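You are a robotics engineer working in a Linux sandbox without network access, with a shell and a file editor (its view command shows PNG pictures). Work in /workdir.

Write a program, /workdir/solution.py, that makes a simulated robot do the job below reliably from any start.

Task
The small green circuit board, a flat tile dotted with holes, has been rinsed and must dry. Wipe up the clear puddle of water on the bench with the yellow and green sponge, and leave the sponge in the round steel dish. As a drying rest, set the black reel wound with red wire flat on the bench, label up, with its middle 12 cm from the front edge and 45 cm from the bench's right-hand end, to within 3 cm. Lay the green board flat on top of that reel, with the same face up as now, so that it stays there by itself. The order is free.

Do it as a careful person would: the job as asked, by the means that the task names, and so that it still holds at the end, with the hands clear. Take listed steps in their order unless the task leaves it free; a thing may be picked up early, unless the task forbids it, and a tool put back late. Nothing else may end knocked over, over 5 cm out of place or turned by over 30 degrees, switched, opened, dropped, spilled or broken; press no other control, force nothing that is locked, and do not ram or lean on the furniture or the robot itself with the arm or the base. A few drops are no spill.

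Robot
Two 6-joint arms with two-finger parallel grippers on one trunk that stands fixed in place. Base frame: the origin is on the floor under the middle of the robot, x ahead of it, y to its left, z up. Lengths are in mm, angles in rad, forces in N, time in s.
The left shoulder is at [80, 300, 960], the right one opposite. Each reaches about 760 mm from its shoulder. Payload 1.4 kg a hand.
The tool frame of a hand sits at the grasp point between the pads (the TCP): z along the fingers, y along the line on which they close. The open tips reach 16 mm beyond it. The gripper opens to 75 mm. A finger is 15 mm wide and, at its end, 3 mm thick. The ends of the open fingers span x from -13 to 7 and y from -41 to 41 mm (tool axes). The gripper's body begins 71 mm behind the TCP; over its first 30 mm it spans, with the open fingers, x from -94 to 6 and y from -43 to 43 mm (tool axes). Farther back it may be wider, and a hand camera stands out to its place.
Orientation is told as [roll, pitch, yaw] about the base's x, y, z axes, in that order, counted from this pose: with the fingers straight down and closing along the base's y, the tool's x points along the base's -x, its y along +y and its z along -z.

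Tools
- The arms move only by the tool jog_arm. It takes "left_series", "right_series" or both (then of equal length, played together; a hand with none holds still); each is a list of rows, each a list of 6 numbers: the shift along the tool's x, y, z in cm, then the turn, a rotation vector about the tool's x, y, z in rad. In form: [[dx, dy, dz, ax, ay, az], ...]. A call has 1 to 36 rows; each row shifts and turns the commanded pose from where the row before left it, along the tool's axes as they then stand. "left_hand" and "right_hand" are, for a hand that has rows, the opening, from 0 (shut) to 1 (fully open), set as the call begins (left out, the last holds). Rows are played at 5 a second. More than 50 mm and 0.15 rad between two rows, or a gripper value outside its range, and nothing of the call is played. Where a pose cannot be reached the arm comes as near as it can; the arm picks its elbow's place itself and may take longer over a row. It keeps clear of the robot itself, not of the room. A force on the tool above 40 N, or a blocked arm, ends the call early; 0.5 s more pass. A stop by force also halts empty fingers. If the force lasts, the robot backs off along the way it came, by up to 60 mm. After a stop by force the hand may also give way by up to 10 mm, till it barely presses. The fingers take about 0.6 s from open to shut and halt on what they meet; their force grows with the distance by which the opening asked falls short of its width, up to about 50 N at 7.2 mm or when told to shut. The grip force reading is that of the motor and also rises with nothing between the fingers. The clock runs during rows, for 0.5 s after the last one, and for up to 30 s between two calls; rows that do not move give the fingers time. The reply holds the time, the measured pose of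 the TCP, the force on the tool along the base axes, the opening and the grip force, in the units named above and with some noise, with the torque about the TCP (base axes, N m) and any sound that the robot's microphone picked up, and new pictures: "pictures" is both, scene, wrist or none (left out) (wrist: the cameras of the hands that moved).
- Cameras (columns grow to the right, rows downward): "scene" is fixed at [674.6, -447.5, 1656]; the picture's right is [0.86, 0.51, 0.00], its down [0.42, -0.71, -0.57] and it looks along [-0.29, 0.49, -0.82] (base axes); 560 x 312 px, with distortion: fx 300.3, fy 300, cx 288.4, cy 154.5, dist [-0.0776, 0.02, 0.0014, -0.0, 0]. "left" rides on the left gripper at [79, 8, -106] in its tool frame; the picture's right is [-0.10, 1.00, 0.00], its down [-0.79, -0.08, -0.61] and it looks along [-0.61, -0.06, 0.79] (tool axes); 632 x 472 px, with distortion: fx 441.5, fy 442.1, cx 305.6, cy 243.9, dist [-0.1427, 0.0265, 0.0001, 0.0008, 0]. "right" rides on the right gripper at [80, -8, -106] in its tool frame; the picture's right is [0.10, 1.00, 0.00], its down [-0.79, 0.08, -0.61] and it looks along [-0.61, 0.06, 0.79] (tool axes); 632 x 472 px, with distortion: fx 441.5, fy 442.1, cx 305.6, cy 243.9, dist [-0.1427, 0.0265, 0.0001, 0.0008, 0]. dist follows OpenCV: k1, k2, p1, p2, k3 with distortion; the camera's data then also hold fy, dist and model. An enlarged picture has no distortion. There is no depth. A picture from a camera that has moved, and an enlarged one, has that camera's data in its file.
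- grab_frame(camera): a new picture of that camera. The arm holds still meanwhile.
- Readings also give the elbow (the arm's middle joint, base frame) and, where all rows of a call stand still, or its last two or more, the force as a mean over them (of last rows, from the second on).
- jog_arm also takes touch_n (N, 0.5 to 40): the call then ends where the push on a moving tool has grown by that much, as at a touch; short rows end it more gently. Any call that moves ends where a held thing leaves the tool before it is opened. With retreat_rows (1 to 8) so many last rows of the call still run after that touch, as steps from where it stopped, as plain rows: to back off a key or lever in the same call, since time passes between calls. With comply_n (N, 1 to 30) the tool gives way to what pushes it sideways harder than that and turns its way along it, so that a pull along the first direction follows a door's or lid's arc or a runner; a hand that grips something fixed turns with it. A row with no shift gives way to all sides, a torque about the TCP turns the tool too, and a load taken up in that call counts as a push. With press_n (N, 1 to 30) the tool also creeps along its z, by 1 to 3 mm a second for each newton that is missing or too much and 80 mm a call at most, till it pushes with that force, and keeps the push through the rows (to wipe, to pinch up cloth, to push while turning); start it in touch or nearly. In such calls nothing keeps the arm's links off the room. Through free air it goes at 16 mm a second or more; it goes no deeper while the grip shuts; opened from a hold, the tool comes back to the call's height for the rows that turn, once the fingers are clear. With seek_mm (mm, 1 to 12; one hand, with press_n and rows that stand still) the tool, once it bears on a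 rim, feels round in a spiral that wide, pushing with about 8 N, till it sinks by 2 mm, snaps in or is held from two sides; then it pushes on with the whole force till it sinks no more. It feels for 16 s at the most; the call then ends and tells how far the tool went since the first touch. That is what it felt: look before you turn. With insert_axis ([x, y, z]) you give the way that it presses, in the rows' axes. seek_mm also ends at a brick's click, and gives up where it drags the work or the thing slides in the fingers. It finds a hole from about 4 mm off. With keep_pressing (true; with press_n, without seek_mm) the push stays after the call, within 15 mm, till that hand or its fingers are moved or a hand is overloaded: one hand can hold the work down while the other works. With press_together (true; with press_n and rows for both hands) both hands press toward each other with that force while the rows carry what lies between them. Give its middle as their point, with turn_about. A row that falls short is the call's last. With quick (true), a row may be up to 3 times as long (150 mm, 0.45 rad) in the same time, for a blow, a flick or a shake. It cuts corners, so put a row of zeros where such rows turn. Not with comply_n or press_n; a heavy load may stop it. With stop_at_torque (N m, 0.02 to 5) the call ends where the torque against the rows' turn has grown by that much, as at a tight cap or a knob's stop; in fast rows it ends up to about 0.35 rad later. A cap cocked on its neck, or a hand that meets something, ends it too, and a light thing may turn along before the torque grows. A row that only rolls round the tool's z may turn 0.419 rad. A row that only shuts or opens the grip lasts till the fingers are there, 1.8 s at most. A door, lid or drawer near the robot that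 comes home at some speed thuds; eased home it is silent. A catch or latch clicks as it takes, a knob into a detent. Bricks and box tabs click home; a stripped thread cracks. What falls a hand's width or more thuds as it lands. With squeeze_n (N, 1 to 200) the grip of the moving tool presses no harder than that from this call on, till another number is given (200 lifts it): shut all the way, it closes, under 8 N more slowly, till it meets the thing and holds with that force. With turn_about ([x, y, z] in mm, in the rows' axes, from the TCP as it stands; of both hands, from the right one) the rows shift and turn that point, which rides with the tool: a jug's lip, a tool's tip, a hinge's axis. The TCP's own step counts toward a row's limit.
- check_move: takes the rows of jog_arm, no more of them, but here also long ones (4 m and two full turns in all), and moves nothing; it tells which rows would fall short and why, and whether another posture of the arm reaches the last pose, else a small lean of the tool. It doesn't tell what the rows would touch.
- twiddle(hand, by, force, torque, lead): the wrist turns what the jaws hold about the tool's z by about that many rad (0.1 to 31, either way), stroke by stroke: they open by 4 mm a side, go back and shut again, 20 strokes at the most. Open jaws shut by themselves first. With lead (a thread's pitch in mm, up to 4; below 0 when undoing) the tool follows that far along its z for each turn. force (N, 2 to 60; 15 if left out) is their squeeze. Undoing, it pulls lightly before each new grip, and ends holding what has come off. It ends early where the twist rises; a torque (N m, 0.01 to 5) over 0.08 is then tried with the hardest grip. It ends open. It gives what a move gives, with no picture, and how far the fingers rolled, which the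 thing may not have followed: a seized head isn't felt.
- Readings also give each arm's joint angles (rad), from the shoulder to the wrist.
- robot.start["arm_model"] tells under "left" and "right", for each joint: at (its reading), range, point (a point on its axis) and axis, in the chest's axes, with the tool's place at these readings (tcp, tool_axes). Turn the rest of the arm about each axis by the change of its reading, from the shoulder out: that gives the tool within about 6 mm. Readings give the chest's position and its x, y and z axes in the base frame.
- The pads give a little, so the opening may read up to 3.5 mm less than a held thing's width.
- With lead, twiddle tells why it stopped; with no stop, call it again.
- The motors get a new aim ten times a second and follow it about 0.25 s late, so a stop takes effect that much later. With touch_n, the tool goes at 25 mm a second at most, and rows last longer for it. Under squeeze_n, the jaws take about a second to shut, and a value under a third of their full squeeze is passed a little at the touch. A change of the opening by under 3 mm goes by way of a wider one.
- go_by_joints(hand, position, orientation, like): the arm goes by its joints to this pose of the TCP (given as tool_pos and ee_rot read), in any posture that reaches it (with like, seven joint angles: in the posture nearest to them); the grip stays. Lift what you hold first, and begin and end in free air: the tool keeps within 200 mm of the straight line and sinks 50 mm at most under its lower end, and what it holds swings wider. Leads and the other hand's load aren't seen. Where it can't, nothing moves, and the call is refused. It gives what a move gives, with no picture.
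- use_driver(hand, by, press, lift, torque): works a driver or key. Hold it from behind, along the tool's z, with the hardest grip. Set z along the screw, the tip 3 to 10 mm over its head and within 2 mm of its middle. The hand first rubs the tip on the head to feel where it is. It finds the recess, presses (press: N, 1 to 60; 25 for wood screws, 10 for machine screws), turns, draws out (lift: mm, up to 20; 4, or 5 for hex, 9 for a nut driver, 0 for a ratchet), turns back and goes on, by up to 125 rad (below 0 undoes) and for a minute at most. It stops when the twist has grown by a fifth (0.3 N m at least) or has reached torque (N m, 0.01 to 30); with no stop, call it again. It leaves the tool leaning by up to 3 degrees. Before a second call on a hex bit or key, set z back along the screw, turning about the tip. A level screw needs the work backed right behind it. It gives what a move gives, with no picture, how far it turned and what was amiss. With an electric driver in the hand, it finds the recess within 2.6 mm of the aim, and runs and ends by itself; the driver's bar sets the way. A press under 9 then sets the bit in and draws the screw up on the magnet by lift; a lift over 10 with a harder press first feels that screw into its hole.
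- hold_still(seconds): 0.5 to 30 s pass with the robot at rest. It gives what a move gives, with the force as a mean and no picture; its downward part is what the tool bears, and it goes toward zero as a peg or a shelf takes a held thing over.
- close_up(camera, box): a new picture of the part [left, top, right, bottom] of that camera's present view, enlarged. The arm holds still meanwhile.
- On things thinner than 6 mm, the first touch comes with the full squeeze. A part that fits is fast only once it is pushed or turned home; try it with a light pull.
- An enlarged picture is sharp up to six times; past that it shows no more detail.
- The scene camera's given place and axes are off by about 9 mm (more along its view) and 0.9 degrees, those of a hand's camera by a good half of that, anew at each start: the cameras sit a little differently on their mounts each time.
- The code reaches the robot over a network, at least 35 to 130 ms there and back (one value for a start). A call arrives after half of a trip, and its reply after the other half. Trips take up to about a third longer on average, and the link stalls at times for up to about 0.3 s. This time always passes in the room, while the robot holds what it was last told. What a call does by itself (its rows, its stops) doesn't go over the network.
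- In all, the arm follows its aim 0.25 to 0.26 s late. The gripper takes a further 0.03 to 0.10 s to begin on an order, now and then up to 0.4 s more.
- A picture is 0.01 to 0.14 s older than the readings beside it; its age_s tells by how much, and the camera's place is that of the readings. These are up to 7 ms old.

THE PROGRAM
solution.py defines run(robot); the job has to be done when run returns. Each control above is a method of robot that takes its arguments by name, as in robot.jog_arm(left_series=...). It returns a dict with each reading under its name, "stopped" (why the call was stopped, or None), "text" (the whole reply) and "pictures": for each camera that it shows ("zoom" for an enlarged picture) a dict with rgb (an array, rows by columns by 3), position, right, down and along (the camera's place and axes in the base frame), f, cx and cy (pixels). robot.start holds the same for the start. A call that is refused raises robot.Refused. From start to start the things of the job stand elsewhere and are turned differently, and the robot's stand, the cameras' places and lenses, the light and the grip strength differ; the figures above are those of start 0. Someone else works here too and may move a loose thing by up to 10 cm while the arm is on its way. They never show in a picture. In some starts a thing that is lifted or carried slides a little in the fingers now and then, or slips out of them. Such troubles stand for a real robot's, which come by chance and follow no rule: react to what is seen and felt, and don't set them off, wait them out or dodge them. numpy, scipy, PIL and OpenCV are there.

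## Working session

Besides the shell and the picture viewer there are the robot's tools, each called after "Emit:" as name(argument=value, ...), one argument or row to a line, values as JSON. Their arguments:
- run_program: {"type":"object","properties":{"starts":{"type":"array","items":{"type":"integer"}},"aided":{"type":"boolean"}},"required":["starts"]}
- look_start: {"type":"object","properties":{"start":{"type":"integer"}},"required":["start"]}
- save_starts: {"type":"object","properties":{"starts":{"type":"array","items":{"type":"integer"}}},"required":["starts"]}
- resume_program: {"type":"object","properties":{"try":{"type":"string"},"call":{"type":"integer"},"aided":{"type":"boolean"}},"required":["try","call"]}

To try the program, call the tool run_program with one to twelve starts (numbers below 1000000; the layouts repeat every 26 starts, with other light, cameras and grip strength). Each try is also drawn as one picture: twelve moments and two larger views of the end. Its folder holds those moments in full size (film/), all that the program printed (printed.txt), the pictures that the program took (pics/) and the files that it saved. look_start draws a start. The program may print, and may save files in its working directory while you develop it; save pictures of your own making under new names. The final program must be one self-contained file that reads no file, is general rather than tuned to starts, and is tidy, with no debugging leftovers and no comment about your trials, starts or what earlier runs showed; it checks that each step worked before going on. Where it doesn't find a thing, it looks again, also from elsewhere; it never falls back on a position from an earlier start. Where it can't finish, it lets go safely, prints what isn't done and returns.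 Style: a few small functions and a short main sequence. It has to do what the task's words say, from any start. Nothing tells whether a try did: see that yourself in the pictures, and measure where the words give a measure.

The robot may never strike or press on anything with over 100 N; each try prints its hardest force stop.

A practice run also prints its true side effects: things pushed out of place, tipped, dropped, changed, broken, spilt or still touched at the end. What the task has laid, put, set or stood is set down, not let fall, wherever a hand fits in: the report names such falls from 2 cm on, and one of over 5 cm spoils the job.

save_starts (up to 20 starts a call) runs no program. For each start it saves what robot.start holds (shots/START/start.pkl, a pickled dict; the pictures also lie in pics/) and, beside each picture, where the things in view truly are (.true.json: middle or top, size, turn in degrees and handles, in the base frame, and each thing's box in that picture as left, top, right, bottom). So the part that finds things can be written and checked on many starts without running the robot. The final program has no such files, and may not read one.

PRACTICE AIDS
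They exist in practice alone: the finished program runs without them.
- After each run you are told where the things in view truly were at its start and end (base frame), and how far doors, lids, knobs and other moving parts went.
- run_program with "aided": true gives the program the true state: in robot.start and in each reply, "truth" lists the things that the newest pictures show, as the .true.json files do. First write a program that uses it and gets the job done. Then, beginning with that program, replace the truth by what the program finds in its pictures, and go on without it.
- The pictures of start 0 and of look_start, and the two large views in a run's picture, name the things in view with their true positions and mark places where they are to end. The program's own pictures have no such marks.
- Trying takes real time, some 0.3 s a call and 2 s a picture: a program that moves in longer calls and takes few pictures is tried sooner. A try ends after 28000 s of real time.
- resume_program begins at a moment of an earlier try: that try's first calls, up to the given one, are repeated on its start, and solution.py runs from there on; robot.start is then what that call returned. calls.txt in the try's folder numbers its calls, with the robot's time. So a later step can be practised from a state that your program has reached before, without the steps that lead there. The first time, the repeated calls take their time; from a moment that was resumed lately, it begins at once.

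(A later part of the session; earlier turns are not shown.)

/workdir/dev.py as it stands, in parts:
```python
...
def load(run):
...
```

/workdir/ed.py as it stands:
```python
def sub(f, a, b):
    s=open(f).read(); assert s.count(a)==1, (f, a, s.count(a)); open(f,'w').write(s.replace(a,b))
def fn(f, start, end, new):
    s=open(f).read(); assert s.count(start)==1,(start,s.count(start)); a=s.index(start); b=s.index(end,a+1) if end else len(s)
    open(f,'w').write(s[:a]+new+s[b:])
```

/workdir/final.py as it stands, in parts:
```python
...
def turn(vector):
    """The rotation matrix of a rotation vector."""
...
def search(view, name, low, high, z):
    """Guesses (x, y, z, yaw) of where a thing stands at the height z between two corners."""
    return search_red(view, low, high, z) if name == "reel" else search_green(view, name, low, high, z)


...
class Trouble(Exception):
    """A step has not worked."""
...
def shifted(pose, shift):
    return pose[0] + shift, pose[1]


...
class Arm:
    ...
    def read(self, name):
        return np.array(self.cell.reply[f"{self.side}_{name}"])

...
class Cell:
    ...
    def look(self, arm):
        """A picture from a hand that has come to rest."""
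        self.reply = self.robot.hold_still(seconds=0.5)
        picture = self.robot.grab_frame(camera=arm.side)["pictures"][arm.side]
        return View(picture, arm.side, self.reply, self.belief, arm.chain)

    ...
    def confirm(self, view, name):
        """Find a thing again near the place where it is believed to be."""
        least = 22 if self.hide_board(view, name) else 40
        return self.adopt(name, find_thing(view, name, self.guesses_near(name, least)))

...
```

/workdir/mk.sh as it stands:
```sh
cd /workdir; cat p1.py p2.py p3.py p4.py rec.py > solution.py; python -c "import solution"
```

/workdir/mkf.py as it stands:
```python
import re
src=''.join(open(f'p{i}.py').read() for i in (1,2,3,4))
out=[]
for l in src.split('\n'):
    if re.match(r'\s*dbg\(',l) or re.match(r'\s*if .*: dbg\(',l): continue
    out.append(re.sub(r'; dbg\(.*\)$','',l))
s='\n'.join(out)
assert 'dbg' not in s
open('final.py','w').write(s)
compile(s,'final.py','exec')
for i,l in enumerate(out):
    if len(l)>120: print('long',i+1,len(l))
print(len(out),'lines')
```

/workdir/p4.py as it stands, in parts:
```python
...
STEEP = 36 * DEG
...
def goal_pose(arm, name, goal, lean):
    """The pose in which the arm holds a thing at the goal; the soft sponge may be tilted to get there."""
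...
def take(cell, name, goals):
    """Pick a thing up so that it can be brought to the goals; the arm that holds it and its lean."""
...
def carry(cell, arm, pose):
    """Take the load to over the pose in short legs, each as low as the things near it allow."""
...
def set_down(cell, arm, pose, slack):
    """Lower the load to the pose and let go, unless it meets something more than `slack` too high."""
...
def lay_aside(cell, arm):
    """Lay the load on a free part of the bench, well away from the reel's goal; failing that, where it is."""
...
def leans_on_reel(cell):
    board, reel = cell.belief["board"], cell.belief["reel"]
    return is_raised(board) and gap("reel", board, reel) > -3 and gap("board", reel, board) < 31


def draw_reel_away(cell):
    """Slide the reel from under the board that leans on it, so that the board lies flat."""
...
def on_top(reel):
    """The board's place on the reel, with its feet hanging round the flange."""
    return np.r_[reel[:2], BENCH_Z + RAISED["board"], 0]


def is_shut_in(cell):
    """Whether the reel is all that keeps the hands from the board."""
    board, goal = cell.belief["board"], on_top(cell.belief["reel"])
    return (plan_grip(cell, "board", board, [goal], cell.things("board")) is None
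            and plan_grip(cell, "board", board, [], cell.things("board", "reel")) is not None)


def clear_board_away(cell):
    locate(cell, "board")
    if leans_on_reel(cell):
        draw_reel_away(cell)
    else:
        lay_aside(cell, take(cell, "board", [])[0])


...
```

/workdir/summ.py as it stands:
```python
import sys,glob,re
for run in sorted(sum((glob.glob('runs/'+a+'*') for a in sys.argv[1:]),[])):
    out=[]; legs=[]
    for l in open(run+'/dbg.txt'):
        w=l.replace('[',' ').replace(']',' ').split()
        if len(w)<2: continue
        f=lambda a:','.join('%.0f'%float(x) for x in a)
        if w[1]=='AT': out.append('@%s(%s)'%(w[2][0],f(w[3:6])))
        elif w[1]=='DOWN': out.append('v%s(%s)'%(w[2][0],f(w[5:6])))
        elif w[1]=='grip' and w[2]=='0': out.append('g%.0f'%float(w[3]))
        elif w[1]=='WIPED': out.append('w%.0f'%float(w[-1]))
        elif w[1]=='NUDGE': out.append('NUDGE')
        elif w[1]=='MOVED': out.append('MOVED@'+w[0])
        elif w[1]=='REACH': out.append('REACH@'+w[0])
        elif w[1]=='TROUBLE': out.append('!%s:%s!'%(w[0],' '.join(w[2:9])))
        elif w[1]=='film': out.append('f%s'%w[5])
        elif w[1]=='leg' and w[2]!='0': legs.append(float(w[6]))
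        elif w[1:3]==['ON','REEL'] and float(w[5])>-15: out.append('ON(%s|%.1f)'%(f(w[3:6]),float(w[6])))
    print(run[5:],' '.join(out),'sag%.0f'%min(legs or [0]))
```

View /workdir/v/a.png

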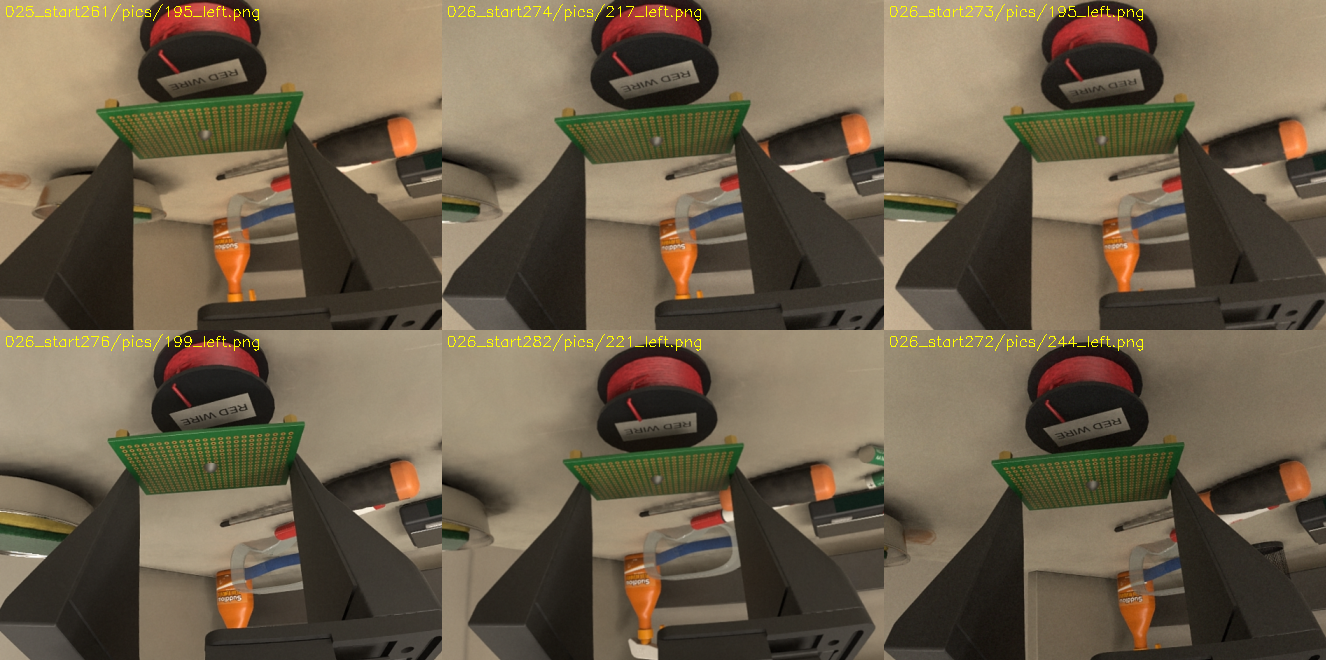

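```bash
cd /workdir && python - <<'E'
import glob,re,numpy as np,json,collections
# true corner per layout from the saved starts
C={}
for s in range(26):
    for f in glob.glob(f'shots/{s}/**/*.true.json',recursive=True):
        t=json.load(open(f)); t=t if isinstance(t,list) else t.get('things',t)
        for o in (t if isinstance(t,list) else t.values()):
            if isinstance(o,dict) and 'green practice board' in str(o.get('name','')):
                m=o.get('middle') or o.get('middle_mm'); C[s]=(m[0]-220,m[1]-510)
print(len(C))
E=collections.defaultdict(list)
for r in sorted(glob.glob('runs/01[0-9]*')+glob.glob('runs/02[0-4]*')):
    s=int(r.split('start')[1])%26
    try: L=[l for l in open(r+'/dbg.txt') if ' SURVEY ' in l]
    except FileNotFoundError: continue
    if L and s in C:
        c=[float(x) for x in re.search(r'\[(.*?)\]',L[0]).group(1).split()]
        E[C[s]].append((c[0]-C[s][0],c[1]-C[s][1]))
for k,v in E.items():
    v=np.array(v); print(k,len(v),'mean',v.mean(0).round(1),'sd',v.std(0).round(1),'min',v.min(0).round(),'max',v.max(0).round())
E
```

```text
Traceback (most recent call last):
  File "<stdin>", line 9, in <module>
TypeError: 'NoneType' object is not subscriptable
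```

```bash
cd /workdir && f=$(find shots/0 -name '*scene.true.json' | head -1); python -c "
import json;t=json.load(open('$f'));print(type(t), str(t)[:500])"
```

```text
<class 'dict'> {'time_s': 0.0, 'things': [{'name': 'sponge', 'centre': [482.0, -38.0, 876.0], 'corners': [[532.0, -17.0, 863.0], [482.0, 16.0, 863.0], [432.0, -59.0, 889.0], [482.0, -92.0, 863.0]], 'top_z': 892.0, 'box': [284, 167, 321, 200]}, {'name': 'steel parts dish', 'centre': [446.0, -239.0, 881.0], 'size': [150.0, 146.0, 42.0], 'yaw': 70.0, 'tilt': 0, 'foot_top_z': [860.0, 902.0], 'box': [224, 204, 282, 259]}, {'name': 'red wire reel', 'centre': [480.0, 210.0, 875.0], 'size': [56.0, 56.0, 29.0], 'yaw': 
```

```bash
cd /workdir && cat > t22.py <<'E'
import glob,re,numpy as np,json,collections
C={}
for s in range(26):
    for f in glob.glob(f'shots/{s}/**/*.true.json',recursive=True):
        for o in json.load(open(f))['things']:
            if o['name']=='green practice board': C[s]=(o['centre'][0]-220,o['centre'][1]-510)
E=collections.defaultdict(list)
for r in sorted(glob.glob('runs/01[0-9]*')+glob.glob('runs/02[0-4]*')):
    s=int(r.split('start')[1])%26
    try: L=[l for l in open(r+'/dbg.txt') if ' SURVEY ' in l]
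    except FileNotFoundError: continue
    if L and s in C:
        c=[float(x) for x in re.search(r'\[(.*?)\]',L[0]).group(1).split()]
        E[C[s]].append((c[0]-C[s][0],c[1]-C[s][1]))
for k,v in E.items():
    v=np.array(v); print(k,len(v),'mean',v.mean(0).round(1),'sd',v.std(0).round(1),'min',v.min(0).round(),'max',v.max(0).round())
E
python t22.py; grep " side \|SURVEY" runs/024_start132/dbg.txt | cut -c1-150
```

```text
(300.0, -420.0) 21 mean [ 1.6 -4.3] sd [3.6 1.9] min [-2. -8.] max [16. -1.]
(400.0, -370.0) 10 mean [ 3.4 -6.8] sd [2.1 2.2] min [  2. -10.] max [ 9. -1.]
(350.0, -420.0) 23 mean [ 2.6 -4. ] sd [4.7 5. ] min [ -5. -16.] max [23. 10.]
(350.0, -370.0) 14 mean [ 2.8 -7. ] sd [1.2 2.3] min [  1. -12.] max [ 5. -4.]
(350.0, -470.0) 13 mean [ 2.2 -5.2] sd [1.4 1.2] min [ 1. -7.] max [ 5. -4.]
28 side 0 402 -2.7755575615628914e-17 1012 3805
31 side 1 -376 -2.7755575615628914e-17 86 87
35 SURVEY [ 402.22343118 -377.56844758  860.            0.        ] {'board': array([625.23029609, 143.23923333, 860.37349511,   1.56780767]), 'dish':
```

```bash
cd /workdir && cat >> t22.py <<'E'
for r in sorted(glob.glob('runs/01[0-9]*')+glob.glob('runs/02[0-4]*')):
    s=int(r.split('start')[1])%26
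    try: T=open(r+'/dbg.txt').read()
    except FileNotFoundError: continue
    m=re.search(r'SURVEY \[(.*?)\]',T)
    if not m: continue
    c=np.array([float(x) for x in m.group(1).split()][:2])-C[s]
    b=np.array([float(x) for x in re.search(r"'board': array\(\[(.*?)\]",T,re.S).group(1).split(',')][:2])-C[s]-[220,510]
    if np.abs(c-[2.5,-5]).max()>6: print(r[5:],c.round(),'board err',b.round(),[l[:60] for l in T.split('\n') if ' side ' in l])
E
python t22.py | tail -n +6
```

```text
011_start53 [ 23. -16.] board err [ 12. -13.] ['20 side 0 373 0.019999999999999962 633 2292 638.0', '22 side 1 -436 -2.7755575615628914e-17 83 116 164.0']
011_start60 [-0. 10.] board err [-15.  54.] ['20 side 0 350 0.009999999999999967 395 2357 594.0', '22 side 1 -433 0.05499999999999994 69 84 153.99999999999994']
011_start61 [16. -8.] board err [18. -8.] ['20 side 0 315 0.024999999999999967 167 1017 638.0', '22 side 1 -415 -0.030000000000000013 83 133 164.0']
012_start65 [-5.  8.] board err [-9. 14.] ['20 side 0 347 -0.06 413 2320', '22 side 1 -434 0.05499999999999994 78 113']
013_start100 [  9. -10.] board err [13. -9.] ['20 side 0 408 0.014999999999999958 675 3646', '22 side 1 -377 -0.005000000000000025 87 96']
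023_start153 [  2. -12.] board err [6. 1.] ['28 side 0 352 -2.7755575615628914e-17 596 2395', '31 side 1 -371 -0.025000000000000015 83 83']
```

```bash
cd /workdir && python - <<'E'
from ed import *
fn('p4.py','def lay_board(cell):','def is_board_laid','''def aim_board(cell, arm):
    """The pose that lays the held board level on the reel, or None unless a picture shows both in their places."""
    view = cell.look(arm)
    if not cell.confirm(view, "board"):
        return None
    level = turn([*-cell.belief["seen"][4:6], 0])
    if not cell.confirm(view, "reel"):
        return None
    position, axes = arm.pose()
    return on_top(cell.belief["reel"])[:3] + level @ (position - cell.belief["board"][:3]), level @ axes


def lay_board(cell):
    if leans_on_reel(cell):
        return draw_reel_away(cell)
    if is_shut_in(cell):
        lay_aside(cell, take(cell, "reel", [])[0])
        return clear_board_away(cell)
    arm, lean = take(cell, "board", [on_top(cell.belief["reel"])])
    if lean > STEEP:
        return lay_aside(cell, arm)
    pose = goal_pose(arm, "board", on_top(cell.belief["reel"]), lean)
    for back in (0, 16):
        carry(cell, arm, shifted(pose, back * pose[1][:, 0]))
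        target = aim_board(cell, arm)
        dbg("AIM", back, target is not None)
        if target:
            return set_down(cell, arm, target, 6)
    raise Trouble("the held board is not to be seen over the reel")


''')
E
sh mk.sh && python mkf.py
```

```text
1248 lines
```

Emit:
run_program(
  starts=[261,274],
)

```text
start 261: the program ran to its end; ended at 313 s after 194 calls; force stops 0; side effects: none; picture: runs/027_start261/film.png
truly, at the start (base frame, mm): sponge middle [495.0, -25.0, 876.0]; steel parts dish middle [581.0, -211.0, 881.0], turned -88.0 degrees; red wire reel middle [530.0, 210.0, 875.0], turned -90.0 degrees; lab bench top top [500.0, 350.0, 860.0], turned -90.0 degrees; green practice board middle [570.0, 90.0, 864.0], turned -90.0 degrees; rechargeable aa cell middle [650.0, 200.0, 867.0], turned 8.0 degrees; rechargeable aa cell middle [665.0, 235.0, 867.0], turned -18.0 degrees; rechargeable aa cell middle [645.0, 145.0, 867.0], turned 40.0 degrees; rechargeable aa cell middle [700.0, 160.0, 867.0], turned -65.0 degrees; cross screwdriver middle [650.0, 0.0, 875.0], turned -85.0 degrees; scale power button middle [777.0, 170.0, 888.0], slid to -0.0 (shut 0.0, open 2.0); scale tare button middle [777.0, 110.0, 888.0], slid to -0.0 (shut 0.0, open 2.0); marker pen middle [715.0, 0.0, 869.0], turned -76.0 degrees; safety goggles middle [830.0, -100.0, 897.0], turned -90.0 degrees
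truly, at the end (base frame, mm): sponge middle [584.0, -213.0, 890.0]; steel parts dish middle [581.0, -211.0, 881.0], turned -88.0 degrees; red wire reel middle [473.0, 28.0, 875.0], turned -110.0 degrees; green practice board middle [472.0, 26.0, 887.0], turned -123.0 degrees; rechargeable aa cell middle [650.0, 200.0, 867.0], turned 8.0 degrees; rechargeable aa cell middle [665.0, 235.0, 867.0], turned -18.0 degrees; rechargeable aa cell middle [645.0, 145.0, 867.0], turned 40.0 degrees
truly, parts that move: scale power button slides from 0 (shut) to 2 (open) mm: -0 at the start, -0 to -0 on the way, -0 at the end; scale tare button slides from 0 (shut) to 2 (open) mm: -0 at the start, -0 to -0 on the way, -0 at the end; cell test button slides from 0 (shut) to 2 (open) mm: -0 at the start, -0 to -0 on the way, -0 at the end; tester spring contact slides from 0 (shut) to 5 (open) mm: -0 at the start, -0 to -0 on the way, -0 at the end; flux remover bottle trigger turns from 0 (shut) to 20 (open) degrees: -0 at the start, -0 to -0 on the way, -0 at the end; charger spring contact slides from 0 (shut) to 5 (open) mm: -0 at the start, -0 to -0 on the way, -0 at the end

start 274: the program ran to its end; ended at 315 s after 202 calls; force stops 0; side effects: none; picture: runs/027_start274/film.png
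truly, at the start (base frame, mm): sponge middle [560.0, -70.0, 876.0]; steel parts dish middle [460.0, -247.0, 881.0], turned -47.0 degrees; red wire reel middle [530.0, 210.0, 875.0], turned -90.0 degrees; lab bench top top [500.0, 350.0, 860.0], turned -90.0 degrees; green practice board middle [570.0, 90.0, 864.0], turned -90.0 degrees; rechargeable aa cell middle [650.0, 200.0, 867.0], turned 8.0 degrees; rechargeable aa cell middle [665.0, 235.0, 867.0], turned -18.0 degrees; cell tester middle [680.0, 330.0, 880.0], turned -90.0 degrees; 680 ohm resistor strip middle [650.0, 430.0, 861.0], turned -73.0 degrees; rechargeable aa cell middle [645.0, 145.0, 867.0], turned 40.0 degrees; rechargeable aa cell middle [700.0, 160.0, 867.0], turned -65.0 degrees; insulating tape middle [730.0, 440.0, 869.0], turned -90.0 degrees; cross screwdriver middle [650.0, 0.0, 875.0], turned -85.0 degrees; pliers middle [663.0, 578.0, 868.0], turned -80.0 degrees; scale power button middle [777.0, 170.0, 888.0], slid to -0.0 (shut 0.0, open 2.0); scale tare button middle [777.0, 110.0, 888.0], slid to -0.0 (shut 0.0, open 2.0)
truly, at the end (base frame, mm): sponge middle [463.0, -251.0, 890.0]; steel parts dish middle [460.0, -247.0, 881.0], turned -47.0 degrees; red wire reel middle [473.0, 24.0, 875.0], turned -109.0 degrees; lab bench top top [500.0, 350.0, 860.0], turned -90.0 degrees; green practice board middle [476.0, 21.0, 887.0], turned -123.0 degrees; 680 ohm resistor strip middle [650.0, 430.0, 861.0], turned -73.0 degrees; rechargeable aa cell middle [650.0, 200.0, 867.0], turned 8.0 degrees; rechargeable aa cell middle [665.0, 235.0, 867.0], turned -18.0 degrees; cell tester middle [680.0, 330.0, 880.0], turned -90.0 degrees; rechargeable aa cell middle [645.0, 145.0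, 867.0], turned 40.0 degrees
truly, parts that move: scale power button slides from 0 (shut) to 2 (open) mm: -0 at the start, -0 to -0 on the way, -0 at the end; scale tare button slides from 0 (shut) to 2 (open) mm: -0 at the start, -0 to -0 on the way, -0 at the end; tester spring contact slides from 0 (shut) to 5 (open) mm: -0 at the start, -0 to -0 on the way, -0 at the end; cell test button slides from 0 (shut) to 2 (open) mm: -0 at the start, -0 to -0 on the way, -0 at the end
```

```bash
cd /workdir && python summ.py 027; for r in runs/027*; do grep -B7 -A12 "AIM 0" $r/dbg.txt | grep -v "leg\|spot" | cut -c1-110; grep -A8 "AIM 16" $r/dbg.txt | cut -c1-110; done
```

```text
027_start261 @s(0,0,1) g51 w44 w44 f0.001 vs(2) @r(2,0,1) g53 vr(2) @b(-1,0,1) g69 vb(-0) ON(-1,-3,-1|5.9) sag-2
027_start274 NUDGE @s(0,-0,-2) g54 w40 w40 f-0.006 vs(1) @r(0,-1,1) g54 vr(5) @b(0,-1,1) g69 vb(1) ON(2,-3,-1|5.9) sag-4
168 board left share 1.00 strain 0.0 vis 77 rms 0.07 [476.327  28.368 905.509   0.992   0.003  -0.005  -0.   ]
168 board left share 1.00 strain 0.0 vis 77 rms 0.07 [476.335  28.359 905.5     0.992   0.003  -0.005  -0.   ]
168 AIM 0 False
172 board left share 1.00 strain 0.0 vis 76 rms 0.06 [462.181  35.777 902.176   0.992   0.008  -0.001  -0.   ]
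172 board left share 1.00 strain 0.0 vis 76 rms 0.07 [462.175  35.775 902.176   0.992   0.007  -0.001  -0.   ]
172 reel left share 1.00 strain 0.1 vis 43 rms 0.01 [475.446  27.222 860.041  -0.587   0.      0.      0.002]
172 AIM 16 True
173    settle [-3.1  1.   6.2] [-0.4 -0.5 -0.2] [-4.1  2.5 -2. ]
174    settle [ 1.7 -2.3  1.3] [-0.2 -0.3 -0.2] [-4.4  3.5 -1.3]
175    settle [ 1.4 -0.9 -0.3] [-0.1 -0.1  0. ] [-2.3  0.2 -0.2]
172 AIM 16 True
173    settle [-3.1  1.   6.2] [-0.4 -0.5 -0.2] [-4.1  2.5 -2. ]
174    settle [ 1.7 -2.3  1.3] [-0.2 -0.3 -0.2] [-4.4  3.5 -1.3]
175    settle [ 1.4 -0.9 -0.3] [-0.1 -0.1  0. ] [-2.3  0.2 -0.2]
176    settle [ 1.3 -0.9 -0.2] [-0.1 -0.1  0. ] [ 1.  -0.9  0. ]
177    settle [-1.1  0.6  2.6] [0.1 0.1 0.1] [ 1.9 -1.5  1.4]
178    settle [-0.2 -0.1  2.5] [-0.1 -0.1  0. ] [ 0.4 -0.3  1.6]
179    settle [0.2 0.1 0.6] [-0.2 -0.2  0.1] [-0.7 -0.1  1.8]
179 DOWN board [ 0.2  0.1 -0.4] [-0.7 -0.1  1.8]
178 board left share 0.99 strain 0.0 vis 77 rms 0.07 [476.501  23.809 907.141   0.985  -0.     -0.001  -0.   ]
178 board left share 0.97 strain 0.0 vis 77 rms 0.06 [476.502  23.769 907.137   0.986   0.     -0.001  -0.   ]
178 AIM 0 False
182 board left share 1.00 strain 0.0 vis 75 rms 0.07 [463.691  31.008 903.069   0.975  -0.      0.007  -0.   ]
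182 board left share 1.00 strain 0.0 vis 75 rms 0.07 [463.651  31.023 903.092   0.974  -0.      0.008   0.   ]
182 reel left share 1.00 strain 0.7 vis 45 rms 0.07 [475.184  24.909 860.128  -0.592  -0.      0.      0.005]
182 AIM 16 True
183    settle [-3.6  1.3  6.4] [-0.4 -0.4 -0.3] [-4.5  2.7  0. ]
184    settle [-0.2 -0.2 -0.7] [-0.2 -0.1  0. ] [-2.2  1.2 -0.8]
185    settle [ 3.3 -2.   5. ] [-0.4 -0.5 -0.1] [ 0.3 -0.1  1. ]
182 AIM 16 True
183    settle [-3.6  1.3  6.4] [-0.4 -0.4 -0.3] [-4.5  2.7  0. ]
184    settle [-0.2 -0.2 -0.7] [-0.2 -0.1  0. ] [-2.2  1.2 -0.8]
185    settle [ 3.3 -2.   5. ] [-0.4 -0.5 -0.1] [ 0.3 -0.1  1. ]
186    settle [ 2.  -2.5  1.7] [-0.2 -0.4 -0.2] [ 2.2 -1.6  2.2]
187    settle [ 2.2 -2.2  1.6] [-0.3 -0.5 -0.2] [ 2.8 -1.4  2.6]
187 DOWN board [ 2.2 -2.2  0.6] [ 2.8 -1.4  2.6]
188 grip 75.0 75.0 0.1
194 sponge right share 1.00 strain 0.0 vis 90 rms 0.09 [ 466.619 -256.092  870.546    0.12    -0.006    0.008 
```

```bash
cd /workdir && python mkf.py && cp final.py solution.py && cp final.py final_v2.py && diff final_v1.py final_v2.py | wc -l && grep -c dbg solution.py; md5sum solution.py
```

```text
1248 lines
32
0
08cb55b12091491059a6c7b329272346  solution.py
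```

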